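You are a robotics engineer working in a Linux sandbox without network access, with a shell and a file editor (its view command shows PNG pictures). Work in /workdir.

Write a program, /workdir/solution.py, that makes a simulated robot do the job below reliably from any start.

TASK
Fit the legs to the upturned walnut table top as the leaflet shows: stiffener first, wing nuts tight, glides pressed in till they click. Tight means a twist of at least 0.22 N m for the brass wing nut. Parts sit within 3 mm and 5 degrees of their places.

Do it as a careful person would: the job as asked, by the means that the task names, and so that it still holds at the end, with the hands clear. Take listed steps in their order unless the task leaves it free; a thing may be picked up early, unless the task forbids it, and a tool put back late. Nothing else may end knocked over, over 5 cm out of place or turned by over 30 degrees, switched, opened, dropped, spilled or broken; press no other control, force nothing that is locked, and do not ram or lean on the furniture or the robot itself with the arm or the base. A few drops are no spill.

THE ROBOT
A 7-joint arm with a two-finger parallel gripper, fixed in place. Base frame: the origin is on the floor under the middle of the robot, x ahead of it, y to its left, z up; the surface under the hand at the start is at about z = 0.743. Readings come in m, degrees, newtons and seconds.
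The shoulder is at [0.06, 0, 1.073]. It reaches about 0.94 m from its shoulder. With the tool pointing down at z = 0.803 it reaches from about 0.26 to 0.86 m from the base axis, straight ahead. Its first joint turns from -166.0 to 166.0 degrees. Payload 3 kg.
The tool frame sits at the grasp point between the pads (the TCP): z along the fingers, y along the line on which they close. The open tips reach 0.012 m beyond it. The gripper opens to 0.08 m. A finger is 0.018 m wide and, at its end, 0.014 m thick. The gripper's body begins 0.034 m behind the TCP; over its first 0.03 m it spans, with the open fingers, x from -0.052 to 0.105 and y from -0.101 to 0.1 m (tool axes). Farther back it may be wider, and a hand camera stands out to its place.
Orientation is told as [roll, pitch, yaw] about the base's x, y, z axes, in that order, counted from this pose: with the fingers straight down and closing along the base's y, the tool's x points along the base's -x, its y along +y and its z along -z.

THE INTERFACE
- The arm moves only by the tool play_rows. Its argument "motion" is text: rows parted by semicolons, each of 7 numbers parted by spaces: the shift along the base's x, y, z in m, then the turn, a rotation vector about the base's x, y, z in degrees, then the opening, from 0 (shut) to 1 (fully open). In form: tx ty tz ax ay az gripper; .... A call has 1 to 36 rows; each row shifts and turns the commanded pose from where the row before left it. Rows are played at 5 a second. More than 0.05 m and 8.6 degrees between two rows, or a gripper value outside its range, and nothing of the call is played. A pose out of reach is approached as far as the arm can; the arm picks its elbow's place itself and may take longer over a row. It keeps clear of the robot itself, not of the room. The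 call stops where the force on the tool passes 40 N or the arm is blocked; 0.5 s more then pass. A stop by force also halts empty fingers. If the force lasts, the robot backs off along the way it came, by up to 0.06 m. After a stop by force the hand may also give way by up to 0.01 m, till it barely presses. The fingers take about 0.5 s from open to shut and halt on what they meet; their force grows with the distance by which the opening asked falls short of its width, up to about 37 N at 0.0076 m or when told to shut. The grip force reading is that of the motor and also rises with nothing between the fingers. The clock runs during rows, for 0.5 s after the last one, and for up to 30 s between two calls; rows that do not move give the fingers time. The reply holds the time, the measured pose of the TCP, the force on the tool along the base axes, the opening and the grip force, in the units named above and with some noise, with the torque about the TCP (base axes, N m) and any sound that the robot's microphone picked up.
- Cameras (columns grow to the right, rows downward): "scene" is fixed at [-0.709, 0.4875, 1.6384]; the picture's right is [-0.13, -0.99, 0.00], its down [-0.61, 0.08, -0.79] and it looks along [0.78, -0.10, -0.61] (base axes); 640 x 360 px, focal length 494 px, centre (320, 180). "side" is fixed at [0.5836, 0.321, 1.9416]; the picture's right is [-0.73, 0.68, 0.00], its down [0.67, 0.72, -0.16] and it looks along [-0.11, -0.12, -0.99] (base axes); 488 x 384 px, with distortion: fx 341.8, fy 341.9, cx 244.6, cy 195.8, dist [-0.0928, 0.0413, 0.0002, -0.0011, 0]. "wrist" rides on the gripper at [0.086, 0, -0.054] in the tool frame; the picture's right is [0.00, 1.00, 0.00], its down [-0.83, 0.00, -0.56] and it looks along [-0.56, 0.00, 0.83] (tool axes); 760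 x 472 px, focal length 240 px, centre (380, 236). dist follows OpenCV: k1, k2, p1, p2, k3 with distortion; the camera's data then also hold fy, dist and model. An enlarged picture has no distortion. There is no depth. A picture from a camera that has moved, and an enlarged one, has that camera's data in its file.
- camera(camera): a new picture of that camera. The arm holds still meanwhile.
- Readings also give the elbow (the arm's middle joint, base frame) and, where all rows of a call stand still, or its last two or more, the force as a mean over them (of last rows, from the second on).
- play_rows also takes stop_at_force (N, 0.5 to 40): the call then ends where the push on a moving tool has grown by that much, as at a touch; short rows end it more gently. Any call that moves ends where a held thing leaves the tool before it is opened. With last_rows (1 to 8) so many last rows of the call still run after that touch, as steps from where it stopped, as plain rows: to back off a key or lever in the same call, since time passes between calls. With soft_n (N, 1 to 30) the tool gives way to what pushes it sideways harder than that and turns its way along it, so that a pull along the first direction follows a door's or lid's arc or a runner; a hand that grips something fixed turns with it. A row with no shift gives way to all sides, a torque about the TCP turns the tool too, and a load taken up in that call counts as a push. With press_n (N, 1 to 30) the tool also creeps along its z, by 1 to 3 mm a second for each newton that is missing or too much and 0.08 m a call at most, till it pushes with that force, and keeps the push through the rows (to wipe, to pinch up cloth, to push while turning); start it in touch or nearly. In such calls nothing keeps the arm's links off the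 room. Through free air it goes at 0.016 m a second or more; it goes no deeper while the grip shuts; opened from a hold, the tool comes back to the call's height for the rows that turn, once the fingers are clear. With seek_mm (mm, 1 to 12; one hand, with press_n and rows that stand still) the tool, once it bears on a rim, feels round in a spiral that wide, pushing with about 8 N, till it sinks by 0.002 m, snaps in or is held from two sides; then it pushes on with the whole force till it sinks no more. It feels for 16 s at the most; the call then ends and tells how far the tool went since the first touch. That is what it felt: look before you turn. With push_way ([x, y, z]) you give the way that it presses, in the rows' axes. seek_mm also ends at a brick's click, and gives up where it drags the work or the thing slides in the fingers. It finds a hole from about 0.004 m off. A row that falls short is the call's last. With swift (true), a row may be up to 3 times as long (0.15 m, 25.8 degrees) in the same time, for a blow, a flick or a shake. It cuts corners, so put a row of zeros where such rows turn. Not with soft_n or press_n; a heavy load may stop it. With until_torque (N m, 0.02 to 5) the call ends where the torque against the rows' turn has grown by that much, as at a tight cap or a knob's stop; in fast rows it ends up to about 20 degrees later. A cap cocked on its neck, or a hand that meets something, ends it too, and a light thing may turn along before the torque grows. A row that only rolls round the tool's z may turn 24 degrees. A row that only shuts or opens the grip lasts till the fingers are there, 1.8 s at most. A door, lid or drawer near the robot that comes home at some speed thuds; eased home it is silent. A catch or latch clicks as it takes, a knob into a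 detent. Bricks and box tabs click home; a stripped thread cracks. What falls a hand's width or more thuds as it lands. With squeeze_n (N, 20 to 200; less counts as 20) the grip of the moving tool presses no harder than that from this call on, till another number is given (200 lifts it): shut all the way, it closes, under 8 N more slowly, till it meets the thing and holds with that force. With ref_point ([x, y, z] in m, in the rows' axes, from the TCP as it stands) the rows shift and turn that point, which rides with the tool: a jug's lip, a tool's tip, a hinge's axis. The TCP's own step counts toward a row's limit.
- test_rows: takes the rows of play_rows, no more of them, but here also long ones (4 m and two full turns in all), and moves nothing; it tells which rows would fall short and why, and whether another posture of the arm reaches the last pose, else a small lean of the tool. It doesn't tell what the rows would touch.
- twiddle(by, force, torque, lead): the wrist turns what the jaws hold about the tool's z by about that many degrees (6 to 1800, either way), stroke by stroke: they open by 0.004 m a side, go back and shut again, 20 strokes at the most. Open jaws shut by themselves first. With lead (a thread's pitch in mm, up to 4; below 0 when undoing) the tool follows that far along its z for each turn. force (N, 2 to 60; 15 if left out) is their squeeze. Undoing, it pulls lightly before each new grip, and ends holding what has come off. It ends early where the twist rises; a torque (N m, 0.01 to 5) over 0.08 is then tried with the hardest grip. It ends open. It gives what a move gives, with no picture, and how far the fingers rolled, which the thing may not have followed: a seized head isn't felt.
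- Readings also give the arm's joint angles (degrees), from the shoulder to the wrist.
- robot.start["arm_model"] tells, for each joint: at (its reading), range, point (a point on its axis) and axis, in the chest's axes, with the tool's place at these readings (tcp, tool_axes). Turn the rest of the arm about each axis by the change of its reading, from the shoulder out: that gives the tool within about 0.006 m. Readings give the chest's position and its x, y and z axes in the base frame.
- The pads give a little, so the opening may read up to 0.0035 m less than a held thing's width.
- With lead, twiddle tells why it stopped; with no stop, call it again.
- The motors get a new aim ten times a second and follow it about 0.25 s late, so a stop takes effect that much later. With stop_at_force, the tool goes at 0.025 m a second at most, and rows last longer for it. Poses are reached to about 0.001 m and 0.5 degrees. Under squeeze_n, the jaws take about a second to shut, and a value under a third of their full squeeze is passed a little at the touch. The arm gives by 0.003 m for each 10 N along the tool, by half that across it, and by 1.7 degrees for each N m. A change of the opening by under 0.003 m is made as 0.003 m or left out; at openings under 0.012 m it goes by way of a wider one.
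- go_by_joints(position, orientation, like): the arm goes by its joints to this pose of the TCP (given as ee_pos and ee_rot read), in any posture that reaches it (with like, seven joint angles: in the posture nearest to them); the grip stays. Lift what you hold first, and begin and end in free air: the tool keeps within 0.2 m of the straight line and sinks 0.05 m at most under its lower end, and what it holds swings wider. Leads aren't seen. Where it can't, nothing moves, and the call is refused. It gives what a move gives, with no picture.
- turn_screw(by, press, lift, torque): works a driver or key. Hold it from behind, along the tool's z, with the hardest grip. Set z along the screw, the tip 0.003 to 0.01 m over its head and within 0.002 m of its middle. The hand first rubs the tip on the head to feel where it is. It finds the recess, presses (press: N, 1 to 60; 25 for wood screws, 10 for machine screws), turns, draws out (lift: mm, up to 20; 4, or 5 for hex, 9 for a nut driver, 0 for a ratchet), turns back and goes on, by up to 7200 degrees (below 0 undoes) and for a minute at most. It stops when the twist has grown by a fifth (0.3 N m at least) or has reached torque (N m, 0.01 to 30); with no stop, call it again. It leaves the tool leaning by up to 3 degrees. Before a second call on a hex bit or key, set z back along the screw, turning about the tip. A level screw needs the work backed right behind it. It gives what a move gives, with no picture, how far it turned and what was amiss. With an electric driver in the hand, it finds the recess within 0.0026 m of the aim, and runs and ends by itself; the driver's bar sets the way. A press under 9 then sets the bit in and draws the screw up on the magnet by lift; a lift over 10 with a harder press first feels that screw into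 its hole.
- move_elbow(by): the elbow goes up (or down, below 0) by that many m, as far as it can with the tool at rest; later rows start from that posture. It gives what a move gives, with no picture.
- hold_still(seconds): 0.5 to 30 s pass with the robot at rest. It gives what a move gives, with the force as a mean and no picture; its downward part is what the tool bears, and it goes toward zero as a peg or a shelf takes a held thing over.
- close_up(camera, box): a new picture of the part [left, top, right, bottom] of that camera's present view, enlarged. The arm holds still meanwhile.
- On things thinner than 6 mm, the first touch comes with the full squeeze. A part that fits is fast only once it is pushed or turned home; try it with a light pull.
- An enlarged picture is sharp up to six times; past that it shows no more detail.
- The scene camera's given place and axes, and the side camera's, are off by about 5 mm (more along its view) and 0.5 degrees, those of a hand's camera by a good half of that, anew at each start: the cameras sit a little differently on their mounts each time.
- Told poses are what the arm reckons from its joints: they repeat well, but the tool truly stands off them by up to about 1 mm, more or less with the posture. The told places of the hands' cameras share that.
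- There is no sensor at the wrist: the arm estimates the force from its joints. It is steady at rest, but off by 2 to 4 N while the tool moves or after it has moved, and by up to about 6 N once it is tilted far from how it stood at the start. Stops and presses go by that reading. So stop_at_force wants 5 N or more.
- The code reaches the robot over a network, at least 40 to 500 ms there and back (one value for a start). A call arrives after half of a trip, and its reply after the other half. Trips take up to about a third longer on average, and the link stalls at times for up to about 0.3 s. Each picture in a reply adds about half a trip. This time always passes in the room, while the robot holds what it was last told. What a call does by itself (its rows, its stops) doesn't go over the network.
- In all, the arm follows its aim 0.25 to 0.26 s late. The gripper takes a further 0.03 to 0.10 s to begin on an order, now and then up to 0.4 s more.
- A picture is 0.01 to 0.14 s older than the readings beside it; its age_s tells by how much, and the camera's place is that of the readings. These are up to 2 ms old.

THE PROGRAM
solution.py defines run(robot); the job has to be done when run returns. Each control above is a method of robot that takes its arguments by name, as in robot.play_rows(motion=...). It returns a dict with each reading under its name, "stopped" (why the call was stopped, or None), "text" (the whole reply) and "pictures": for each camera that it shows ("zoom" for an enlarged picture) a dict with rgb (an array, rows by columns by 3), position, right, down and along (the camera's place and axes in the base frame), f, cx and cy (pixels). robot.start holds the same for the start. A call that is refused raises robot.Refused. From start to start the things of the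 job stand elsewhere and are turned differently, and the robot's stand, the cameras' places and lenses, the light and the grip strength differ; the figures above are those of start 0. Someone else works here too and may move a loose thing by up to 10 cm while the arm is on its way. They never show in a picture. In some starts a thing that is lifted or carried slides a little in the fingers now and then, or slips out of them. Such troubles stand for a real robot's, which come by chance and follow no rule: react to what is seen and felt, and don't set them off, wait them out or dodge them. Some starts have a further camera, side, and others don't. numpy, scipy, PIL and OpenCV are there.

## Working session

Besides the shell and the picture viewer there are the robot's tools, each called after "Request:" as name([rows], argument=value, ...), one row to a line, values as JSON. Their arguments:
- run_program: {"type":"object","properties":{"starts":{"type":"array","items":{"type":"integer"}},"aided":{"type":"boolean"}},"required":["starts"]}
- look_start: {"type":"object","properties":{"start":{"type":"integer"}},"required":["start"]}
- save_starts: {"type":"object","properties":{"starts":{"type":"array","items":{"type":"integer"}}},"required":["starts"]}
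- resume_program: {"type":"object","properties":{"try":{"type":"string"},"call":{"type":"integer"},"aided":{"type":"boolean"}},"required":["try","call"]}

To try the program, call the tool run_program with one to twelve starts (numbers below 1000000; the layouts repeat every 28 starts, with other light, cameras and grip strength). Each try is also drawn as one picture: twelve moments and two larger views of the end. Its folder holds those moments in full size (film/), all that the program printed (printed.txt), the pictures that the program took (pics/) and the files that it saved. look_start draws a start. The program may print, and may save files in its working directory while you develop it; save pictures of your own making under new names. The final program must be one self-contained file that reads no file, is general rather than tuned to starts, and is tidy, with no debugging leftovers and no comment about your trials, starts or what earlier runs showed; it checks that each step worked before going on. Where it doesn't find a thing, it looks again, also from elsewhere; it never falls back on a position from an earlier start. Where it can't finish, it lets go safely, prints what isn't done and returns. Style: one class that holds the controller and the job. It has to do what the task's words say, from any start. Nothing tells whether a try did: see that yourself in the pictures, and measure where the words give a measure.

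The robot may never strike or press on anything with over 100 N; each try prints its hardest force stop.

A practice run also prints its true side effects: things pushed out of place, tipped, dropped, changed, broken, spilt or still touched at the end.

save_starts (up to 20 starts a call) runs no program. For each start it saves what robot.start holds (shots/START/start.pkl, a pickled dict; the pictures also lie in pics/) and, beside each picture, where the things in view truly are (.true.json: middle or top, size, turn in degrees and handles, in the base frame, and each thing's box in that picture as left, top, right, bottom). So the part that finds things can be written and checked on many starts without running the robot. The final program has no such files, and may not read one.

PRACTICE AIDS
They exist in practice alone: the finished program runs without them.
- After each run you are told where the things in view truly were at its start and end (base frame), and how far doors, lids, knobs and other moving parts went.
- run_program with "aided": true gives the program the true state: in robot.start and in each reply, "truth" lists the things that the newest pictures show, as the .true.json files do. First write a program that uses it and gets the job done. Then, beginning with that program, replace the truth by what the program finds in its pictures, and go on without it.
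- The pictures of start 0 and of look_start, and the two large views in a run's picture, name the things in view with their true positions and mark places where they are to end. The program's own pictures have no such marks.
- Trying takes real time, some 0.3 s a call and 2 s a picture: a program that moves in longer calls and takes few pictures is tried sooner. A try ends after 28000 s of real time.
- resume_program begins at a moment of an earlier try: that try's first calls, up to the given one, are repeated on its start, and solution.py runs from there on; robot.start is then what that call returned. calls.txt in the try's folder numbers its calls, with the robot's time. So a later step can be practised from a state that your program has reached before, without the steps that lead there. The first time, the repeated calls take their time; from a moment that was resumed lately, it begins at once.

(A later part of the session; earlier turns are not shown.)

```bash
cd /workdir; cat src/vis.py src/find.py
```

```text
# ---------------------------------------------------------------- fitting shapes to pictures
# A view has an image, a lens (f, cx, cy), the camera's pose and the solids of the hand.

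def view_of(picture):
    axes = Rotation.from_matrix(np.transpose([picture[name] for name in ("right", "down", "along")]))
    return Record(rgb=picture["rgb"], image=cv2.GaussianBlur(picture["rgb"].astype(np.float32), (0, 0), 0.8),
                  f=picture["f"], centre=np.array([picture["cx"], picture["cy"]]) - 0.5,
                  camera=pose(picture["position"], axes.as_matrix()), blinds=[])


def pixels_of(view, in_camera):
    depth = np.maximum(in_camera[..., 2:], 1e-3)
    return in_camera[..., :2] / depth * view.f + view.centre


def drawn(model, in_camera, view):
    """Where a shape's edge samples fall in the picture, and the unit normals of the edges there."""
    samples = samples_of(model, inverse(in_camera)[:3, 3])
    spots = pixels_of(view, apply(in_camera, samples[:, 0]))
    along = unit(pixels_of(view, apply(in_camera, samples[:, 0] + 1e-4 * samples[:, 1])) - spots)
    return spots, along[:, ::-1] * (1, -1)


def in_sight(model, in_camera, view):
    eye = inverse(in_camera)[:3, 3]
    samples = samples_of(model, eye)
    rays = unit(eye - samples[:, 0])
    points = apply(in_camera, samples[:, 0])
    spots = pixels_of(view, points)
    seen = (np.einsum("nfk,nk->nf", samples[:, 2:], rays).max(axis=1) > 0.03) & (points[:, 2] > 0.02)
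    seen &= np.all((spots > 4) & (spots < np.array(view.image.shape[1::-1]) - 5), axis=1)
    seen[seen] = ~hidden(samples[seen, 0], eye, model.solids)
    seen[seen] = ~hidden(points[seen], np.zeros(3), view.blinds)
    return seen


def colours_at(image, spots):
    grid = spots.astype(np.float32)
    return cv2.remap(image, grid[..., 0], grid[..., 1], cv2.INTER_LINEAR, borderMode=cv2.BORDER_REPLICATE)


def edges_near(view, spots, normals, reach):
    """For each sample, the signed distance in pixels to the likeliest edge, and that edge's clearness."""
    steps = np.arange(-reach - 2, reach + 2.1, 0.5)
    across = spots[:, None] + steps[:, None] * normals[:, None]
    along = (normals[:, ::-1] * (1, -1))[:, None]
    profile = np.mean([colours_at(view.image, across + offset * along) for offset in (-2, 0, 2)], axis=0)
    slope = np.linalg.norm(profile[:, 4:] - profile[:, :-4], axis=2)
    clear = slope / (profile[:, 2:-2].mean(axis=2) + 40)
    steps = steps[2:-2]
    peak = np.zeros(slope.shape, bool)
    peak[:, 1:-1] = (slope[:, 1:-1] >= slope[:, :-2]) & (slope[:, 1:-1] > slope[:, 2:])
    merit = peak * clear / (clear + 0.12) * np.exp(-0.7 * (steps / reach) ** 2)
    rows, best = np.arange(len(spots)), np.clip(merit.argmax(axis=1), 1, len(steps) - 2)
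    before, middle, after = (slope[rows, best + offset] for offset in (-1, 0, 1))
    fine = np.clip(0.25 * (before - after) / np.minimum(before - 2 * middle + after, -1e-6), -0.25, 0.25)
    return steps[best] + fine, np.clip((clear[rows, best] - 0.03) / 0.09, 0, 1) * peak[rows, best]


def fit_edges(views, staged, slack, reaches=(8, 5, 3, 2, 2)):
    """Find the changes (about as large as slack) with which staged(changes, view), a shape and its pose
    in the camera, lies on the pictures' edges. Also tells what share of the samples found an edge."""
    slack = np.array(slack, float)
    free = np.flatnonzero(slack)
    changes, support = np.zeros(len(slack)), 0.0
    for reach in reaches:
        slopes, gaps, trust = [], [], []
        for view in views:
            model, place = staged(changes, view)
            seen = in_sight(model, place, view)
            if not seen.any():
                continue
            spots, normals = (values[seen] for values in drawn(model, place, view))
            gap, clear = edges_near(view, spots, normals, reach)
            tried = [drawn(*staged(changes + 0.01 * slack * (np.arange(len(slack)) == index), view), view)[0]
                     for index in free]
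            slopes.append(100 * np.einsum("pnk,nk->np", np.array(tried)[:, seen] - spots, normals))
            gaps.append(gap)
            trust.append(clear)
        if not gaps:
            return changes, 0.0
        slopes, gaps, trust = map(np.concatenate, (slopes, gaps, trust))
        step = np.zeros(len(free))
        for width in np.geomspace(reach, max(0.6, reach / 5), 6):
            weight = trust / (1 + ((gaps - slopes @ step) / width) ** 2) ** 2 / (4 * width ** 2)
            step = np.linalg.solve(slopes.T * weight @ slopes + np.eye(len(free)),
                                   slopes.T * weight @ gaps - changes[free] / slack[free])
        changes[free] += step * slack[free]
        support = float(np.mean(trust * (np.abs(gaps - slopes @ step) < 1.5)))
    return changes, support


# ---------------------------------------------------------------- finding things in pictures

SEARCHED = (0.72, 0.36)


def silhouette(view, solids):
    """The pixels that these solids, given in the camera's axes, take up."""
    mask = np.zeros(view.image.shape[:2], np.uint8)
    for solid in solids:
        ahead = solid.corners[:, 2] > 0.02
        front, back = solid.corners[ahead][:, None], solid.corners[~ahead]
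        cuts = front + (back - front) * (front[..., 2:] - 0.02) / (front[..., 2:] - back[:, 2:])
        if ahead.any():
            spots = pixels_of(view, np.vstack([front[:, 0], cuts.reshape(-1, 3)]))
            cv2.fillConvexPoly(mask, cv2.convexHull(spots.round().astype(np.int32)), 1)
    return mask


def covered(view):
    return cv2.dilate(silhouette(view, [solid for solid in view.blinds if not solid.bears]), np.ones((5, 5), np.uint8))


def floor_plan(view, plane, half, cell):
    """What a view shows of a plane (given as a pose), as seen from straight above, and where it shows it."""
    x, y = np.meshgrid(*(np.arange(-reach, reach + cell / 2, cell) for reach in half))
    in_camera = apply(inverse(view.camera) @ plane, np.stack([x, y, 0 * x], axis=-1))
    spots = pixels_of(view, in_camera)
    shown = (in_camera[..., 2] > 0.02) & np.all((spots > 0) & (spots < view.image.shape[1::-1]), axis=-1)
    return colours_at(view.image, spots), shown & (colours_at(covered(view), spots) == 0)


def contrasts(values, shown, inner, outer, cell, yaws):
    """By how much a rectangle stands out from the band round it, for each of its yaws and each cell."""
    cells = int(np.hypot(*outer) / cell) + 1
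    offsets = np.stack(np.meshgrid(*[np.arange(-cells, cells + 1) * cell] * 2), axis=-1)
    layers = np.dstack([values * shown, shown]).astype(np.float32)
    scores = []
    for yaw in yaws:
        local = np.abs(offsets @ turn(Z, yaw)[:2, :2])
        inside = np.all(local <= inner, axis=-1)
        sums = [cv2.filter2D(layers, -1, (mask / mask.sum()).astype(np.float32), borderType=cv2.BORDER_CONSTANT)
                for mask in (inside, np.all(local <= outer, axis=-1) & ~inside)]
        within, around = (total[..., 0] / np.maximum(total[..., 1], 0.02) for total in sums)
        scores.append((within - around) * np.sqrt(np.clip(np.minimum(sums[0][..., 1], sums[1][..., 1]), 0, 1)))
    return np.array(scores)


def peaks_of(scores, plane, half, cell, yaws, count, apart):
    """The highest scores, no two of them close together, each with its pose on the plane."""
    best, peaks = scores.max(axis=0), []
    for _ in range(count):
        row, column = np.unravel_index(best.argmax(), best.shape)
        place = level((column * cell - half[0], row * cell - half[1], 0), yaws[scores[:, row, column].argmax()])
        peaks.append((best[row, column], plane @ place))
        cv2.circle(best, (int(column), int(row)), int(apart / cell), -1.0, -1)
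    return peaks


def top_guesses(views):
    """Likely poses of the walnut top, a rectangle that is redder than its surroundings."""
    plane, half, cell, yaws = pose((0.2, 0, BENCH + TOP_HEIGHT)), (0.9, 0.9), 0.008, np.arange(0, 180, 3)
    scores = 0
    for view in views:
        colours, shown = floor_plan(view, plane, half, cell)
        red = np.log(colours[..., 0] + 12) - np.log(colours[..., 1] + 12)
        red = np.clip(red - np.median(red[shown]), -0.05, 0.25)
        scores = scores + contrasts(red, shown, (0.2, 0.145), (0.24, 0.185), cell, yaws)
    return [place for _, place in peaks_of(scores, plane, half, cell, yaws, 3, 0.25)]


def colour_clue(kind, colours, walnut):
    """How well each colour suits that kind of thing, from 0 to 1, judged against the walnut's colour."""
    logs = np.log(colours + 12) - np.log(walnut + 12)
    blue, bright = logs[..., 2] - logs[..., 0], logs[..., 1]
    if kind == "nut":
        return np.clip((-0.1 - blue) / 0.2, 0, 1)
    if kind in ("top", "holder", "bench"):
        return np.clip((0.18 - abs(blue - 0.03)) / 0.06, 0, 1)
    lit = {"frame": 0.1 - bright, "stiffener": bright + 0.6, "glide": bright + 0.1}.get(kind, bright + 0.35)
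    return np.clip((blue - 0.14) / 0.12, 0, 1) * np.clip(lit / 0.2, 0, 1)


def bench_outline(view, plane, walnut):
    """Corners of the part of the wooden bench that the view shows, in the plane's axes."""
    colours, shown = floor_plan(view, plane, SEARCHED, 0.004)
    wood = cv2.morphologyEx(np.uint8(shown & (colour_clue("bench", colours, walnut) > 0.9)), cv2.MORPH_OPEN,
                            np.ones((5, 5), np.uint8))
    return cv2.convexHull(cv2.findNonZero(wood))[:, 0] * 0.004 - SEARCHED if wood.any() else np.zeros((0, 2))


def blobs_of(kind, view, plane, outline, walnut, count):
    """Poses on the plane, within the outline, where something has the colour and size of that kind of part."""
    cell, yaws, inner, outer, apart = 0.002, [0], (0.009, 0.009), (0.024, 0.024), 0.025
    if kind in ("stiffener", "frame"):
        cell, yaws, apart = 0.004, np.arange(0, 180, 3), 0.08
        inner, outer = ((0.148, 0.006), (0.17, 0.022)) if kind == "stiffener" else ((0.022, 0.135), (0.04, 0.155))
    colours, shown = floor_plan(view, plane, SEARCHED, cell)
    bench = cv2.fillConvexPoly(np.zeros(shown.shape, np.uint8), np.int32((outline + SEARCHED) / cell), 1)
    scores = contrasts(colour_clue(kind, colours, walnut) * bench, shown, inner, outer, cell, yaws)
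    return [place for score, place in peaks_of(scores, plane, SEARCHED, cell, yaws, count, apart) if score > 0.25]


def colour_match(view, kind, place, walnut):
    """The share of a thing that the view shows, how much of that has its colour, and how well the two coincide."""
    in_camera = inverse(view.camera) @ place
    inside, free = silhouette(view, placed(in_camera, SHAPES[kind].solids)), covered(view) == 0
    band = 2 * int(0.005 * view.f / np.linalg.norm(in_camera[:3, 3])) + 3
    judged = (cv2.dilate(inside, np.ones((band, band), np.uint8)) > 0) & free
    clue, inside = colour_clue(kind, view.image[judged], walnut), inside[judged]
    spots = pixels_of(view, apply(in_camera, SHAPES[kind].edges[:, 0])).astype(np.float32)
    shown = cv2.remap(free.astype(np.uint8), spots[None], None, cv2.INTER_NEAREST).mean()
    common = float((clue * inside).sum())
    return Record(shown=shown, filled=common / (inside.sum() + 1), overlap=common / (np.maximum(clue, inside).sum() + 1))


def edge_layers(view, spread):
    """How clear the picture's edges are in each of 12 directions, each edge widened by so many pixels."""
    slopes = np.stack([cv2.Sobel(view.image, -1, *order) / 4 for order in ((1, 0), (0, 1))], axis=-1)
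    strength = np.linalg.norm(slopes, axis=-1)
    steepest = np.take_along_axis(slopes, strength.argmax(axis=-1)[..., None, None], axis=2)[:, :, 0]
    clear = np.clip((np.linalg.norm(strength, axis=-1) / (view.image.mean(axis=-1) + 40) - 0.03) / 0.12, 0, 1)
    facing = np.degrees(np.arctan2(steepest[..., 1], steepest[..., 0]))
    kernel = np.ones((2 * spread + 1,) * 2, np.uint8)
    return np.array([cv2.dilate(clear * (np.abs(wrap(facing - 15 * index, 180)) < 15), kernel) for index in range(12)])


def search_edges(view, model, places, reach, step, ways=(X, Y)):
    """Slide the shape two ways from each of these poses; gives where each lies best on the edges, best first."""
    offsets = np.array(list(product(np.arange(-reach, reach + step / 2, step), repeat=2))) @ np.array(ways)
    distance = np.linalg.norm(places[0][:3, 3] - view.camera[:3, 3])
    layers = edge_layers(view, int(np.ceil(0.5 * step * view.f / distance)))
    found = []
    for place in places:
        in_camera = inverse(view.camera) @ place
        seen = in_sight(model, in_camera, view)
        if seen.sum() < 12:
            continue
        normals = drawn(model, in_camera, view)[1][seen]
        points = apply(in_camera, samples_of(model, inverse(in_camera)[:3, 3])[seen, 0])
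        spots = pixels_of(view, points + (offsets @ view.camera[:3, :3])[:, None]).round().astype(int)
        columns, rows = np.clip(spots, 0, np.array(view.image.shape[1::-1]) - 1).T
        facing = (np.degrees(np.arctan2(normals[:, 1], normals[:, 0])) / 15).round().astype(int) % 12
        scores = layers[facing[:, None], rows, columns].sum(axis=0) / (seen.sum() + 6)
        found.append((scores.max(), shifted(place, offsets[scores.argmax()])))
    return [place for _, place in sorted(found, key=lambda entry: -entry[0])]


def fit_pose(views, kind, place, slack, axes=np.eye(3), reaches=(20, 12, 8, 5, 3, 2)):
    """Fit a thing's shape to the views; the slack of its pose is counted along the given axes."""
    def moved(change):
        return nudged(place, (change.reshape(2, 3) @ axes.T).ravel())

    def staged(change, view):
        return SHAPES[kind], inverse(view.camera) @ moved(change)

    change, support = fit_edges(views, staged, slack, reaches)
    return moved(change), support
```

```bash
cd /workdir; cat src/plan.py
```

```text
# ---------------------------------------------------------------- room for the hand
# A chart holds the height of the highest thing over each cell of the bench, once for each margin.

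TIP, OPEN = 0.0129, 0.08
SHOULDER = np.array([0.06, 0.0, 1.073])
UPPER_ARM, FOREARM, LONGEST, SHORTEST, MOST_TWIST = 0.3266, 0.3928, 0.713, 0.235, 156
CELL, CHART_CORNER, CHART_SIZE = 0.002, np.array([-0.5, -1.1]), (850, 1100)
CLOSE, NEAR, ROOMY = 0.002, 0.006, 0.016
LEANS = (0, 10, -10, 20, -20, 30, -30, 38, -38, 45, -45, 50, -50)

SKINS = {kind: skin_of([solid.corners for solid in model.solids], CELL) for kind, model in SHAPES.items()}
CAMERA_BOX = corners_of((-0.014,) * 3, (0.014,) * 3) @ turn(Y, -34).T + (0.092, 0, -0.062)
BODY_SKIN = skin_of([np.vstack([corners_of((-0.022, -0.102, -0.05), (0.022, 0.102, -0.034)),
                                corners_of((-0.032, -0.104, -0.16), (0.032, 0.104, -0.08))]),
                     corners_of((-0.053, -0.017, -0.08), (-0.02, 0.017, -0.035)),
                     np.vstack([CAMERA_BOX, corners_of((0.02, -0.014, -0.125), (0.03, 0.014, -0.095))]),
                     drum(0.046, -0.2, -0.103, count=12).solids[0].corners], 0.01)
FINGER_SKIN = skin_of([corners_of((-0.009, 0, -0.008), (0.009, 0.0145, TIP)), finger_solids(0.0)[3]], 0.004)
BOWL = np.array([turn(Z, yaw) @ turn(Y, pitch) @ X for yaw in range(0, 360, 20) for pitch in range(0, 91, 20)])


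def cells_of(points):
    return tuple(np.clip(((points[:, :2] - CHART_CORNER) / CELL).astype(int), 0, np.array(CHART_SIZE) - 1).T)


def chart_of(clouds, floor):
    heights = np.full(CHART_SIZE, floor, np.float32)
    for points in clouds:
        np.maximum.at(heights, cells_of(points), points[:, 2].astype(np.float32))
    sizes = {margin: 2 * round(margin / CELL) + 1 for margin in (CLOSE, NEAR, ROOMY)}
    return {margin: cv2.dilate(heights, cv2.getStructuringElement(cv2.MORPH_ELLIPSE, (size, size)))
            for margin, size in sizes.items()}


def depth_in(heights, points):
    """How far the points would have to rise to be clear."""
    return float((heights[cells_of(points)] - points[:, 2]).max())


def finger_skin(width):
    return np.vstack([(FINGER_SKIN + (0, width / 2, 0)) * (1, side, 1) for side in (-1, 1)])


def wrist_of(hand):
    """The two ends of the short link behind the hand."""
    front = hand[:3, 3] - 0.2104 * hand[:3, 2]
    back = SHOULDER - front
    return front, front + 0.088 * unit(back - (back @ hand[:3, 2]) * hand[:3, 2])


def arm_skin(hand):
    front, wrist = wrist_of(hand)
    forearm = unit(unit(SHOULDER - wrist) + 0.15 * Z)
    side = 0.04 * unit(np.array([forearm[1], -forearm[0], 0]))
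    centres = [front, *(wrist + length * forearm + way * side for length in (0, 0.06, 0.12, 0.2) for way in (-1, 1))]
    return (np.array(centres)[:, None] + 0.055 * BOWL).reshape(-1, 3)


def body_depth(chart, hand, margin):
    return depth_in(chart[margin], np.vstack([apply(hand, BODY_SKIN), arm_skin(hand)])) + margin / 2


def hand_at(position, yaw, tilt=(0, 0, 0)):
    return pose(position, turn(tilt, 1.0) @ turn(Z, yaw) @ FINGERS_DOWN)


def stance_of(hand):
    """The hand's pose as position, tilt and yaw, the yaw counted the way that the last joint can turn."""
    tilt, middle = aligning(-Z, hand[:3, 2]), heading(hand[:3, 3] - SHOULDER) + 45
    yaw = heading(-(tilt.T @ hand[:3, 0]))
    return np.r_[hand[:3, 3], turn_vector(tilt), middle + wrap(yaw - middle)]


def clear_of_shoulder(hand):
    """The pose, moved outward if the arm can't fold up that far."""
    front = wrist_of(hand)[0] - SHOULDER
    lack = SHORTEST + 0.07 - np.linalg.norm(front[:2])
    return shifted(hand, max(0.0, lack) * unit(front * (1, 1, 0)))


def way_between(start, end, step=0.04, angle=8.0):
    first, last = stance_of(start), stance_of(end)
    change = last - first
    count = max(np.linalg.norm(change[:3]) / step, (np.linalg.norm(change[3:6]) + abs(change[6])) / angle, 1)
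    stances = np.linspace(first, last, int(np.ceil(count - 1e-6)) + 1)[1:]
    return [hand_at(stance[:3], stance[6], stance[3:6]) for stance in stances]


def strain_of(chart, hand):
    """How awkward a pose of the hand is; infinite where it is out of reach or has no room."""
    line = wrist_of(hand)[1] - SHOULDER
    stretch, lean = np.linalg.norm(line), angle_between(hand[:3, 2], -Z)
    if not SHORTEST < stretch < LONGEST or lean > 56:
        return np.inf
    twist = abs(stance_of(hand)[6] - heading(hand[:3, 3] - SHOULDER) - 45)
    bend = np.degrees(np.arccos((FOREARM ** 2 + stretch ** 2 - UPPER_ARM ** 2) / (2 * FOREARM * stretch)))
    overbent = bend + 12 - angle_between(line, hand[:3, 2]) > 22
    if twist > MOST_TWIST or overbent or body_depth(chart, hand, NEAR) > 0:
        return np.inf
    return (200 * max(0.0, stretch - 0.695) + 30 * max(0.0, 0.28 - stretch) + (twist / 130) ** 4 + lean / 20
            + 1.5 * (body_depth(chart, hand, ROOMY) > 0))


# ---------------------------------------------------------------- grips

def pinch(point, closing, width, wanted, needed, cost=0.0, gap=0.014):
    """A way to take a part: the point and the closing direction in its axes, its width there,
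    how far the pads should and must reach below that point, and how much wider they open."""
    return Record(point=np.array(point), closing=closing, width=width, wanted=wanted, needed=needed, cost=cost, gap=gap)


def pinches_of(kind, place):
    if kind == "stiffener":
        return [pinch((x, 0, 0.007), Y, 0.014, 0.002, -0.001, 60 * abs(x)) for x in np.linspace(-0.08, 0.08, 9)]
    if kind == "frame":
        return [pinch((0, side * 0.1232, 0.092), turn(X, -9.8 * side) @ Y, 0.022, 0.014, 0.012, gap=0.024)
                for side in (-1, 1)]
    if kind == "nut":
        return [pinch((0, 0, 0.015), X, 0.039, 0.007, 0.002, 2),
                *(pinch((0, 0, 0.005), toward(90 + yaw), 0.016, 0.0035, 0.0, abs(yaw) / 15) for yaw in range(-18, 19, 9))]
    if kind == "washer":
        return [pinch((0, 0, 0.001), toward(yaw), 0.024, 0.0035, 0.0) for yaw in range(0, 180, 15)]
    if abs(place[2, 2]) < 0.97:
        return [pinch((0, 0, 0.018), place[:3, :3].T @ unit(np.cross(place[:3, 2], Z)), 0.026, 0.005, 0.002)]
    return [pinch((0, 0, 0.0155), toward(yaw), 0.026, 0.004, 0.002) for yaw in range(0, 180, 15)]


def grips_on(thing, chart, others):
    """All poses in which the hand can take a thing, given the charts with and without that thing."""
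    found = []
    for way in pinches_of(thing.kind, thing.place):
        point, closing = apply(thing.place, way.point), thing.place[:3, :3] @ way.closing
        if abs(closing[2]) > 0.38:
            continue
        roll = aligning(closing * (1, 1, 0), closing)
        for side, lean in product((-90, 90), LEANS):
            rotation = roll @ turn(Z, heading(closing) + side) @ turn(Y, lean) @ FINGERS_DOWN
            tips = (corners_of((-0.009, 0, TIP - 0.0038), (0.009, 0, TIP - 0.0038)) @ rotation[2]).min()
            reach = way.wanted + 0.003 * abs(np.sin(np.radians(lean)))
            hand = pose(point - rotation @ (0, 0, 0.0038) - roll[:, 2] * (reach + tips), rotation)
            for gap in (way.gap, 0.007):
                fingers = apply(hand, finger_skin(way.width + gap))
                lift = max(0.0, depth_in(others[CLOSE], fingers) + 0.001)
                if reach - lift >= way.needed:
                    cost = (way.cost + strain_of(chart, shifted(hand, lift * Z)) + 1.5 * (gap < way.gap)
                            + 1.5 * (depth_in(others[NEAR], fingers) > lift))
                    found.append(Record(hand=shifted(hand, lift * Z), pinch=way, opening=way.width + gap, cost=cost))
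                    break
    return sorted((grip for grip in found if np.isfinite(grip.cost)), key=lambda grip: grip.cost)


# For each kind: the turn after which its seat repeats, the height over the seat at which it enters,
# and the least and the most height at which it may be let go.
ENTRIES = {"stiffener": (180, 0.014, 0.004, 0.012), "frame": (180, 0.020, 0.0003, 0.002),
           "washer": (15, 0.016, 0.002, 0.008), "nut": (15, 0.014, 0.0075, 0.009), "glide": (15, 0.010, 0.002, 0.006)}


def drops_into(kind, seat):
    """The ways to let a held part go into its seat, as a function of how it is held."""
    period, _, least, most = ENTRIES[kind]
    drops = [Record(place=seat @ level((0, 0, 0), yaw), least=least, most=most, cost=0.0) for yaw in range(0, 360, period)]
    return lambda held: drops


def drops_onto(thing, spots):
    """The ways to set a held part down at one of the spots: upright, or on its side if it is upside down now."""
    upturned = tilt_of(thing.place) > 105

    def drops(held):
        attitudes = [(np.eye(3), 0.0)]
        if upturned:
            closing = heading(held[1, :3])
            attitudes += [(turn(X, side) @ turn(Z, -closing), 3.0) for side in (-90, 90)
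                          if thing.kind == "glide" or abs(wrap(closing, 180)) < 25]
        return [Record(place=resting(thing.kind, turn(Z, yaw) @ rotation, spot, spot[2]), least=0.0005, most=0.004,
                       cost=cost) for spot in spots for rotation, cost in attitudes for yaw in range(0, 360, 30)]
    return drops


def best_drop(chart, held, width, drops):
    """The least awkward of the drops, with the height at which the fingers have room to let go; or None."""
    fingers, best = finger_skin(width + 0.004), None
    for drop in drops(held):
        hand = drop.place @ inverse(held)
        if hand[2, 2] > -0.55:
            continue
        height = max(drop.least, depth_in(chart[CLOSE], apply(hand, fingers)) + 0.0017)
        if height <= drop.most:
            cost = drop.cost + strain_of(chart, shifted(hand, height * Z))
            if cost < (best.cost if best else np.inf):
                best = Record(place=drop.place, height=height, cost=cost)
    return best


def best_grip(thing, chart, others, drops, near, shunned=()):
    """The least awkward grip with which a thing can be taken and brought to one of the drops; or None."""
    grips = grips_on(thing, chart, others)
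    for grip in grips:
        grip.cost += near.pull * (angle_between(grip.hand[:3, 2], near.hand[:3, 2])
                                  + abs(stance_of(grip.hand)[6] - stance_of(near.hand)[6]))
        grip.cost += 4 * sum(np.linalg.norm(change_between(grip.hand, hand) * [400, 400, 400, 1, 1, 1]) < 14
                             for hand in shunned)
    best = None
    for grip in sorted(grips, key=lambda grip: grip.cost):
        if best and grip.cost > best.cost - 0.3:
            break
        grip.drop = best_drop(others, inverse(grip.hand) @ thing.place, grip.pinch.width, drops)
        if grip.drop and grip.cost + grip.drop.cost < (best.cost if best else np.inf):
            grip.cost += grip.drop.cost
            best = grip
    return best


# ---------------------------------------------------------------- strokes on a wing nut
# A lane is a run of yaws through which the hand, at some lean, can turn between the frame's legs.

def turning_hand(nut, yaw, lean):
    return pose(nut + (TIP + 0.004) * Z, turn(Z, yaw) @ turn(Y, lean) @ FINGERS_DOWN)


def lanes_at(chart, nut):
    lanes = []
    yaws = heading(nut - SHOULDER) + 45 + np.arange(-MOST_TWIST, MOST_TWIST + 1, 3)
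    for lean in (0, -12, 12):
        for free, run in groupby(yaws, lambda yaw: np.isfinite(strain_of(chart, turning_hand(nut, yaw, lean)))):
            run = list(run)
            if free and len(run) > 4:
                lanes.append(Record(lean=lean, first=run[-1], last=run[0]))
    return lanes


def best_stroke(lanes, present, wings, seating):
    """The lane and the yaw at which to shut the fingers, so as to turn wings at this yaw farthest clockwise.

    Shut within about 25 degrees of the wings' line, the pads take the hub and drive the wings once they lag
    by 28; up to 55 degrees they wedge the wings on; beyond that they take them by their tips."""
    best = None
    for lane in lanes:
        for yaw in np.arange(lane.last, lane.first + 1, 3):
            lag = (wings - yaw + 15) % 180 - 15
            gain = yaw - lane.last + (lag - 28 if lag < 55 and (seating or lag > 28) else 0)
            if seating:
                merit = min(gain, 70) - 25 * (26 < lag < 58) - 8 * (lag >= 58) - 200 * (lag > 70)
            else:
                merit = gain - 15 * (26 < lag < 62) - 60 * (lag > 100)
            merit -= 25 * (lane is not present) + 100 * (gain < 12) + abs(lane.lean) / 2
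            if not best or merit > best[0]:
                best = merit, lane, yaw
    return best[1:]
```

```bash
cd /workdir; cat src/job.py; cat devjob.py
```

```text
# ---------------------------------------------------------------- the controller and the job

MOUNT = pose((0.0861, 0, -0.0543), turn(Y, -34.216) @ turn(Z, 90))
PLAIN_LENS = Record(f=240.0, centre=np.array([380.0, 236.0]))

# Where the hand stands to look over the bench: x and y in the top's axes, and its yaw off the top's y.
STATIONS = [(0.36, -0.08, 0), (0.0, -0.08, 0), (-0.36, -0.08, 0)]
MORE_STATIONS = [(-0.2, 0.02, 40), (-0.45, 0.05, -40), (-0.2, -0.1, -70), (0.2, -0.1, 70), (0.45, 0.05, 40),
                 (0.2, 0.02, -40), (0.0, 0.05, 130)]


class Setback(Exception):
    """A step did not work out and has to be tried again."""


class TableFitter:
    def __init__(self, robot):
        self.robot, self.reading = robot, robot.start
        self.aim, self.opening, self.mount = self.hand, self.width, MOUNT
        self.things, self.walnut, self.bench_ends = [], None, [np.inf, np.inf]
        self.cargo, self.held = None, None

    # ------------------------------------------------------------ what is known

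    @property
    def hand(self):
        attitude = Rotation.from_euler("xyz", self.reading["ee_rot"], degrees=True).as_matrix()
        return pose(self.reading["ee_pos"], attitude @ FINGERS_DOWN)

    @property
    def width(self):
        return self.reading["gripper_width"]

    @property
    def top(self):
        return self.things[0].place

    @property
    def bench(self):
        return self.top[2, 3] - TOP_HEIGHT

    def all_of(self, *kinds):
        return [thing for thing in self.things if thing.kind in kinds]

    def loose(self, *kinds):
        return [thing for thing in self.all_of(*kinds) if not thing.seat and thing is not self.cargo]

    def missing(self, kind):
        return COUNTS.get(kind, 1) - len(self.all_of(kind))

    def note(self, kind, place):
        self.things.append(Record(kind=kind, place=place, seat=None))

    def forget(self, thing):
        self.things = [other for other in self.things if other is not thing]

    def chart(self, *without):
        standing = [thing for thing in self.things if not any(thing is other for other in (self.cargo, *without))]
        return chart_of([apply(thing.place, SKINS[thing.kind]) for thing in standing], self.bench)

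    # ------------------------------------------------------------ moving

    def rows_through(self, way):
        rows, aim = [], self.aim
        for target in way:
            change = change_between(aim, target)
            change = np.r_[change[:3].round(4), change[3:].round(1)]
            aim = nudged(aim, change)
            rows.append(" ".join(f"{value:.4f}" for value in (*change, min(1.0, self.opening / OPEN))))
        return "; ".join(rows), aim

    def play(self, way, **options):
        """Take the hand through these poses; tells why it was stopped, if it was."""
        for first in range(0, len(way), 36):
            motion, self.aim = self.rows_through(way[first:first + 36])
            self.reading = self.robot.play_rows(motion=motion, **options)
            if self.cargo:
                self.cargo.place = self.hand @ self.held
            if self.reading["stopped"]:
                self.aim = self.hand
                return self.reading["stopped"]
        return None

    def move(self, target, step=0.02, angle=8.0, **options):
        return self.play(way_between(self.aim, target, step, angle) + [target], **options)

    def rise(self, height, step=0.01):
        return self.move(shifted(self.aim, height * Z), step)

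    def grip(self, opening, **options):
        self.opening = opening
        return self.play([self.aim] * 2, **options)

    def resync(self):
        """In free air, take a lasting gap between the commanded and the measured pose into account."""
        gap = change_between(self.aim, self.hand)
        gap[:3] *= np.linalg.norm(gap[:3]) > 0.0005
        gap[3:] *= np.linalg.norm(gap[3:]) > 0.55
        self.aim = nudged(self.aim, gap)
        return gap.any()

    def settle(self, target):
        """Come down on a pose in free air, more exactly than a plain move does."""
        for _ in range(4):
            self.play(way_between(self.aim, shifted(target, 0.004 * Z), 0.01) + [target] * 3)
            if not self.resync():
                break

    def travel(self, target):
        """Go up, across over everything on the bench, and down to the target."""
        chart = self.chart()
        skin = finger_skin(max(self.width, self.opening))
        if self.cargo:
            skin = np.vstack([skin, apply(self.held, SKINS[self.cargo.kind][::5])])
        height = max(hand[2, 3] + max(0.0, body_depth(chart, hand, TRAVEL[1]) + 0.006,
                                      depth_in(chart[TRAVEL[0]], apply(hand, skin)) + 0.014)
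                     for hand in [self.aim, *way_between(self.aim, target, 0.012, 4.0)])
        up, over = (shifted(hand, (height - hand[2, 3]) * Z) for hand in (self.aim, target))
        way = (way_between(self.aim, up, 0.025) + [up] + way_between(up, over, 0.035) + [over] * 2
               + way_between(over, target, 0.02) + [target] * 2)
        stopped = self.play(way)
        if stopped:
            raise Setback(stopped)
        self.resync()

    # ------------------------------------------------------------ looking

    def wrist_view(self, picture):
        view = view_of(picture)
        view.hand, view.camera = self.hand, self.hand @ self.mount
        view.blinds = placed(inverse(self.mount), hand_solids(self.width))
        return view

    def look(self, points=None):
        """A picture from the wrist camera, enlarged round these points if there are any."""
        if points is None:
            return self.wrist_view(self.robot.camera(camera="wrist")["pictures"]["wrist"])
        size = 2 * PLAIN_LENS.centre
        spots = np.clip(pixels_of(PLAIN_LENS, apply(inverse(self.hand @ self.mount), points)), 0, size)
        half = np.clip((np.ptp(spots, axis=0) / size).max() * 0.6 + 0.015, 1 / 12, 0.5) * size
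        middle = np.clip((spots.min(axis=0) + spots.max(axis=0)) / 2, half, size - half)
        frame = np.r_[middle - half, middle + half].round().astype(int).tolist()
        return self.wrist_view(self.robot.close_up(camera="wrist", box=frame)["pictures"]["zoom"])

    def masked(self, view, without=None):
        """The view together with all the known things that may hide something in it."""
        solids = [solid for thing in self.things if thing is not without
                  for solid in placed(inverse(view.camera) @ thing.place, SHAPES[thing.kind].solids)]
        return Record(**{**vars(view), "blinds": view.blinds + solids})

    def locate(self, kind, view, guesses, reach, step):
        """The pose near one of the guesses at which a thing agrees best with the view, or None if none does."""
        slack = (step, step, 0.001, 0, 0, 4) if kind not in ("nut", "glide") else (step, step, 0.0007, 1, 1, 6)
        pixels = 2 * step * view.f / np.linalg.norm(guesses[0][:3, 3] - view.camera[:3, 3])
        best, best_merit = None, 0.0
        for guess in search_edges(view, SHAPES[kind], guesses, reach, step)[:6 if kind in COUNTS else 2]:
            place, support = fit_pose([view], kind, guess, slack, reaches=np.geomspace(max(pixels, 3), 2, 4).round())
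            merit = self.merit_of(view, kind, place, support)
            if merit > best_merit:
                best, best_merit = place, merit
        return best

    def merit_of(self, view, kind, place, support):
        if kind not in COUNTS:
            return support * (support > 0.5)
        match = colour_match(view, kind, place, self.walnut)
        if match.shown < 0.45 or support < 0.4 or match.overlap < 0.45:
            return 0.0
        return support + match.overlap + 0.05 * (tilt_of(place) < 10)

    def identify(self, kind, blob, without=None):
        """Enlarge a spot and find how a part of that kind lies there."""
        long = kind in ("frame", "stiffener")
        around = apply(blob, CORNERS[kind]) if long else blob[:3, 3] + corners_of((-0.022,) * 3, (0.022,) * 3)
        view = self.masked(self.look(around), without)
        eye, spot = view.camera[:3, 3], blob[:3, 3]
        beds = {self.bench, self.bench + RIDGE_HEIGHT * (kind == "washer" and self.missing("holder"))}
        for thing in self.all_of("top", "holder"):
            beds |= {round(solid.corners[:, 2].max(), 4) + 0.001 * (thing.kind == "top")
                     for solid in placed(thing.place, SHAPES[thing.kind].solids)
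                     if solid.bears and hidden(spot[None], eye, [solid], -0.008)[0]}
        guesses = []
        for bed, (rotation, period) in product(beds, RESTS[kind]):
            height = bed + min(np.ptp(CORNERS[kind] @ rotation[2]) / 2, 0.01)
            middle = eye + (spot - eye) * (height - eye[2]) / (spot[2] - eye[2])
            yaws = heading(blob[:3, 0]) + np.arange(-4.5, 5, 1.5) if long else range(0, period, 12)
            guesses += [resting(kind, turn(Z, yaw) @ rotation, middle, bed) for yaw in yaws]
        return self.locate(kind, view, guesses, *((0.03, 0.002) if long else (0.012, 0.001)))

    def scan(self):
        """Check the loose parts in view against a new picture, and look in it for those that are missing."""
        view, doubted = self.look(), []
        for thing in self.loose(*COUNTS):
            match = colour_match(self.masked(view, thing), thing.kind, thing.place, self.walnut)
            if match.shown > 0.6 and match.overlap < 0.4:
                doubted += [thing] * int(match.filled > 0.3)
                self.forget(thing)
        if self.missing("leaflet"):
            self.find_leaflet(view)
        plane = self.top @ pose((0, 0.08, 0.01 - TOP_HEIGHT))
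        for kind in filter(self.missing, COUNTS):
            for blob in blobs_of(kind, self.masked(view), plane, self.walnut, self.missing(kind) + 2):
                place = self.identify(kind, blob) if self.missing(kind) else None
                if place is not None:
                    self.note(kind, place)
        for thing in doubted:
            if self.missing(thing.kind):
                self.things.append(thing)
        if self.missing("holder"):
            self.find_holder()

    def find_leaflet(self, view):
        guesses = [self.top @ level((x, 0.24, -TOP_HEIGHT), yaw) for x in (-0.16, 0, 0.16) for yaw in range(-30, 31, 2)]
        place = self.locate("leaflet", self.masked(view), guesses, 0.085, 0.005)
        if place is not None and colour_match(self.masked(view), "leaflet", place, self.walnut).overlap > 0.5:
            self.note("leaflet", place)

    def find_holder(self):
        """The holder has the bench's colour, so it is sought under the washers that lie on its ridge."""
        washers = np.array([thing.place[:3, 3] for thing in self.loose("washer")
                            if abs(thing.place[2, 3] - self.bench - RIDGE_HEIGHT) < 0.004])
        if len(washers) < 2:
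            return
        middle, along = washers.mean(axis=0), heading(washers[-1] - washers[0])
        guesses = [level((*middle[:2], self.bench), along + yaw + skew) @ pose((-0.028, y, 0))
                   for yaw in (-90, 90) for skew in (-1, 0, 1) for y in (-0.06, -0.03, 0, 0.03, 0.06)]
        view = self.look(np.vstack([apply(guess, CORNERS["holder"]) for guess in guesses]))
        place = self.locate("holder", self.masked(view), guesses, 0.006, 0.0015)
        if place is not None:
            self.note("holder", place)

    def survey(self, kinds):
        """Look over the bench from one station after another till no part of these kinds is missing."""
        stations = sorted(STATIONS, key=lambda spot: np.linalg.norm(apply(self.top, (*spot[:2], 0)) - self.aim[:3, 3]))
        for x, y, yaw in stations + MORE_STATIONS:
            if any(map(self.missing, kinds)):
                self.opening = OPEN
                self.travel(hand_at(apply(self.top, (x, y, 0.27)), heading(self.top[:3, 1]) + yaw))
                self.scan()

    def find_top(self, guesses):
        """Look down on each guess in turn, and then all round, till the top is in view."""
        around = [pose(SHOULDER + 0.55 * toward(yaw)) for yaw in (0, 45, 90, -45, -90)]
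        self.move(shifted(self.aim, max(0.0, BENCH + 0.36 - self.aim[2, 3]) * Z), 0.025)
        for guess in guesses + around:
            way = (guess[:3, 3] - SHOULDER) * (1, 1, 0)
            spot = SHOULDER + unit(way) * np.clip(np.linalg.norm(way) - 0.1, 0.38, 0.6)
            self.move(hand_at((*spot[:2], BENCH + 0.36), heading(way)), 0.035)
            self.play([self.aim])
            view = self.look()
            rough = top_guesses([view])[0]
            place = self.locate("top", view, [rough @ level((0, 0, 0), yaw) for yaw in range(-15, 16, 2)], 0.06, 0.004)
            if place is not None:
                colours, shown = floor_plan(view, place, (0.19, 0.13), 0.004)
                self.walnut = np.median(colours[shown], axis=0)
                return place @ level((0, 0, 0), 180 * (place[:3, 1] @ way < 0)), view
        raise Setback("the table top is nowhere to be seen")

    def calibrate(self):
        """Find how the wrist camera sits on the hand, and the top exactly, from views all round the studs."""
        views = []
        for x, yaws in ((-0.145, (-60, 30, 120)), (0.145, (120, 30, -60))):
            spot = apply(self.top, (x, 0, 0))
            for yaw in yaws:
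                self.travel(hand_at(spot + (0.125 if yaw == 30 else 0.155) * Z, heading(spot - SHOULDER) + yaw))
                views.append(self.look(spot + corners_of((-0.05, -0.05, 0), (0.05, 0.05, STUD_HEIGHT))))
                if yaw == 30:
                    views.append(self.look())

        def staged(change, view):
            camera = view.hand @ self.mount @ nudged(np.eye(4), change[6:])
            return SHAPES["top"], inverse(camera) @ nudged(self.top, change[:6])

        slack = (0.003, 0.003, 0.002, 0.1, 0.1, 1, 0.003, 0.003, 0.004, 0.4, 0.4, 0.4)
        change, support = fit_edges(views, staged, slack, (30, 30, 20, 20, 12, 8, 8, 5, 3, 2, 2))
        self.mount = self.mount @ nudged(np.eye(4), change[6:])
        self.things[0].place = nudged(self.top, change[:6])
        return support

    def get_bearings(self):
        pictures = self.robot.start["pictures"]
        place, view = self.find_top(top_guesses([view_of(pictures["scene"]), self.wrist_view(pictures["wrist"])]))
        self.note("top", place)
        self.find_leaflet(view)
        if not any(self.calibrate() > 0.7 for _ in range(3)):
            raise Setback("the wrist camera's pictures don't agree with the table top")
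        for leaflet in self.all_of("leaflet"):
            self.forget(leaflet)
        self.survey([*COUNTS, "leaflet", "holder"])


import pickle,time,os,json
np.set_printoptions(precision=2,suppress=True,linewidth=200)
LOG=open('log.txt','w')
def log(*a): print(*a,file=LOG,flush=True)
MM=np.array([1e3,1e3,1e3,1,1,1])
KINDS={'steel stiffener':'stiffener','steel leg frame':'frame','wide washer':'washer','brass wing nut':'nut','white glide':'glide','fittings holder':'holder'}
class Counted:
    def __init__(s,robot): s.r=robot; s.n=0; s.start=robot.start; s.Refused=robot.Refused
    def __getattr__(s,k):
        def f(**a):
            s.n+=1; return getattr(s.r,k)(**a)
        return f
def show(v,items,tag):
    im=np.ascontiguousarray((255*(v.rgb/255.)**0.7).astype(np.uint8))
    for kind,place in items:
        place=inverse(v.camera)@place; model=SHAPES[kind]
        s,n=drawn(model,place,v); m=in_sight(model,place,v)
        for p,q in zip(s[m],n[m]):
            t=q[::-1]*(1,-1)*2; cv2.line(im,tuple(((p-t)*16).astype(int)),tuple(((p+t)*16).astype(int)),(0,255,0),1,cv2.LINE_AA,4)
    cv2.putText(im,'%d %s'%(ME.robot.n,tag),(5,20),0,0.7,(255,255,0),2)
    os.makedirs('dbg',exist_ok=True); cv2.imwrite('dbg/%04d_%s.jpg'%(ME.robot.n,tag),im[...,::-1])
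class Dev(TableFitter):
    verbose=False
    def __init__(self,robot):
        global ME; ME=self
        super().__init__(Counted(robot))
    def rel(self,place):
        p=inverse(self.top)@place if self.things else place
        return '%s yaw %.0f tilt %.0f'%((p[:3,3]*1e3).round(1),heading(p[:3,0]),tilt_of(p))
    def say(self,tag=''):
        r=self.reading
        extra={k:v for k,v in r.items() if k not in('stopped','text','clock','ee_pos','ee_rot','force','torque','gripper_width','finger_force','joint angles','elbow','chest position','chest axes','truth','pictures','arm_model','mean force','stops so far') and 'joints allow' not in k}
        log(self.robot.n,tag,'pos',np.array(r['ee_pos'])*1e3,'lag',change_between(self.aim,self.hand)*MM,'F',np.array(r.get('mean force',r['force'])),'T',np.array(r['torque']),'w',r['gripper_width'],'ff',r['finger_force'],(r['stopped'] or '')[:110],extra or '')
    def play(self,way,**k):
        s=super().play(way,**k)
        if s or self.verbose or self.reading.get('heard'): self.say('STOP' if s else '')
        return s
    def merit_of(self,view,kind,place,support):
        m=super().merit_of(view,kind,place,support)
        c=colour_match(view,kind,place,self.walnut) if self.walnut is not None else Record(shown=0,overlap=0)
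        self.cands.append((m,support+c.overlap,support,c.shown,c.overlap,place)); return m
    def locate(self,kind,view,guesses,reach,step):
        self.cands=[]; t=time.time()
        p=super().locate(kind,view,guesses,reach,step)
        if self.cands:
            C=sorted(self.cands,key=lambda c:(-c[0],-c[1])); b=C[0]
            o=[c for c in C if abs(tilt_of(c[5])-tilt_of(b[5]))>15 or abs(c[5][2,3]-b[5][2,3])>0.012][:1]
            log(self.robot.n,'locate',kind,'OK' if p is not None else 'no',self.rel(b[5]),'sup %.2f shown %.2f ovl %.2f'%b[2:5],*['| 2nd %.2f %.2f tilt %.0f'%(c[2],c[4],tilt_of(c[5])) for c in o],'%.1fs'%(time.time()-t))
            show(view,[(kind,b[5])],kind+('_ok' if p is not None else '_no'))
        return p
    def forget(self,thing): log(self.robot.n,'forget',thing.kind,self.rel(thing.place)); super().forget(thing)
    def calibrate(self):
        s=super().calibrate(); log('calib',change_between(np.eye(4),inverse(MOUNT)@self.mount)*MM,s); return s
    def compare(self,s):
        W=pickle.load(open('/tmp/W.pkl','rb'))[s%28]; out=[]
        for t in W:
            if t['name'] in KINDS:
                k=KINDS[t['name']]; c=self.all_of(k)
                def mid(th):
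                    C=apply(th.place,CORNERS[k]); return (C.min(0)+C.max(0))/2
                d=min([np.linalg.norm(mid(th)[:2]-t['centre'][:2]) for th in c]+[9])
                if d>0.003: out.append('%s %.0f'%(k,d*1e3))
        print('missing',{k:self.missing(k) for k in [*COUNTS,'leaflet','holder'] if self.missing(k)},'off',out,'tilted',[(t.kind,round(tilt_of(t.place))) for t in self.things if tilt_of(t.place)>8],'calls',self.robot.n)
    def save(self,name):
        pickle.dump({k:v for k,v in self.__dict__.items() if k not in('robot','reading','cands')},open(name+'.pkl','wb')); log('SAVED',name,self.robot.n)
    def load(self,path): self.__dict__.update(pickle.load(open(path,'rb')))
```

```bash
cd /workdir; cat dev.py; cat /tmp/x2.py; cat /tmp/lay2.py; sed -n '/def take/,$p' /tmp/src_ctx2/job.py | head -150
```

```text
import pickle,time,os,glob,json
for _f in ('head','geo','parts','vis','plan','find'):
    if os.path.exists(f'/workdir/src/{_f}.py'): exec(open(f'/workdir/src/{_f}.py').read())
np.set_printoptions(precision=3,suppress=True,linewidth=160)
def mkview(p):
    return Record(image=cv2.GaussianBlur(p['rgb'].astype(np.float32),(0,0),0.8),rgb=p['rgb'],f=p['f'],centre=np.array([p['cx'],p['cy']])-0.5,
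      middle=np.array(p['rgb'].shape[1::-1])/2-0.5,free=np.ones(p['rgb'].shape[:2],np.float32),camera=pose(p['position'],Rotation.from_matrix(np.array([p['right'],p['down'],p['along']]).T).as_matrix()),told=pose(p['position'],Rotation.from_matrix(np.array([p['right'],p['down'],p['along']]).T).as_matrix()),blinds=[])
def overlay(view,model,place,im=None,col=(0,255,0)):
    if im is None: im=np.ascontiguousarray((255*(view.rgb/255.)**0.7).astype(np.uint8))
    s,n=drawn(model,place,view); v=in_sight(model,place,view)
    for p,q in zip(s[v],n[v]):
        t=q[::-1]*(1,-1)*2
        cv2.line(im,tuple(((p-t)*16).astype(int)),tuple(((p+t)*16).astype(int)),col,1,cv2.LINE_AA,4)
    return im
def sheet(ims,cols,w=None,out='/tmp/a.png'):
    if w: ims=[cv2.resize(i,(w,int(i.shape[0]*w/i.shape[1])),interpolation=cv2.INTER_AREA) for i in ims]
    ims=list(ims)
    while len(ims)%cols: ims.append(ims[0]*0)
    cv2.imwrite(out,np.vstack([np.hstack(ims[k:k+cols]) for k in range(0,len(ims),cols)])[...,::-1])
def load_data(s):
    d=pickle.load(open(sorted(glob.glob(f'/workdir/runs/*_start{s}/data.pkl'))[-1],'rb'))
    for v in d['views']+[d['first']]: v.image=cv2.GaussianBlur(v.rgb.astype(np.float32),(0,0),0.8)
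    return d
def run(robot):
    c=Dev(robot); t=time.time(); c.get_bearings(); c.save('s0')
    W=pickle.load(open('/tmp/W.pkl','rb'))
    s=min(W,key=lambda s:min(np.linalg.norm(middle_of(th)[:2]-t['centre'][:2]) for t in W[s] if 'stiff' in t['name'] for th in c.all_of('stiffener')or c.things))
    c.compare(s); print('%.0fs'%(time.time()-t))
# true layouts as things
exec(open('/workdir/dev.py').read())
W=pickle.load(open('/tmp/W.pkl','rb'))
KINDS={'steel stiffener':'stiffener','steel leg frame':'frame','wide washer':'washer','brass wing nut':'nut','white glide':'glide'}
L={}
for s in range(14):
    d=load_data(s+28); top=d['top']; bench=top[2,3]-TOP_HEIGHT
    th=[Record(kind='top',place=top,seat=None)]
    for t in W[s]:
        if t['name'] in KINDS:
            k=KINDS[t['name']]
            R=turn(Z,t['yaw'])@turn(X,t['tilt'])
            if t['tilt']==90: R=turn(Z,-1)@turn(X,90)
            th.append(Record(kind=k,place=resting(k,R,np.array(t['centre']),bench+0.026*(k=='washer')),seat=None))
    ws=np.array([t.place[:3,3] for t in th if t.kind=='washer']); yaw=[t['yaw'] for t in W[s] if 'washer' in t['name']][0]
    th.append(Record(kind='holder',place=level((*ws.mean(0)[:2],bench),yaw)@pose((-.028,0,0)),seat=None))
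    v=d['first']; v.blinds=placed(inverse(d['mount']),hand_solids(0.08)); v.camera=v.hand@d['mount']
    g=search_edges(v,SHAPES['leaflet'],[top@level((x,0.24,-TOP_HEIGHT),yaw) for x in (-0.16,0,0.16) for yaw in range(-30,31,2)],0.085,0.005)[0]
    p,sup=fit_pose([v],'leaflet',g,(.005,.005,0,0,0,2),reaches=(5,3,2)); th.append(Record(kind='leaflet',place=p,seat=None))
    print(s,(inverse(top)@p)[:3,3],heading((inverse(top)@p)[:3,0]),sup)
    L[s]=th
pickle.dump(L,open('/workdir/layouts.pkl','wb'))
    def take(self, thing, seats):
        for _ in range(3):
            grip = self.best_grip(thing, seats)
            hover = shifted(grip.hand, 0.04 * Z)
            gap = change_between(self.aim, hover)
            if np.linalg.norm(gap[:3]) < 0.01 and np.linalg.norm(gap[3:]) < 12:
                break
            self.opening = max(grip.opening, 0.05)
            self.travel(hover)
            thing.place, support = self.fit(thing.kind, thing.place, (0.003, 0.003, 0.0003, 0, 0, 3))
        self.opening = grip.opening
        self.settle(shifted(grip.hand, 0.03 * Z))
        self.play(way_between(self.aim, shifted(grip.hand, 0.006 * Z), 0.008) + way_between(
            shifted(grip.hand, 0.006 * Z), grip.hand, 0.002) + [grip.hand])
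        self.grip(0.0)
        self.cargo, self.held = thing, inverse(self.hand) @ thing.place
        self.rise(0.03, 0.008)
        self.check_cargo()

    def bring(self, seats, height):
        """Hold the part this high over the best of the seats; tells which one that is."""
        seat = self.best_seat(self.chart(), self.held, seats)[1]
        self.travel(shifted(seat, height * Z) @ inverse(self.held))
        self.check_cargo()
        self.settle(shifted(seat, height * Z) @ inverse(self.held))
        return seat

    def release(self, gap=0.012):
        self.cargo.place = self.hand @ self.held
        self.cargo = None
        self.grip(self.width + gap)
```

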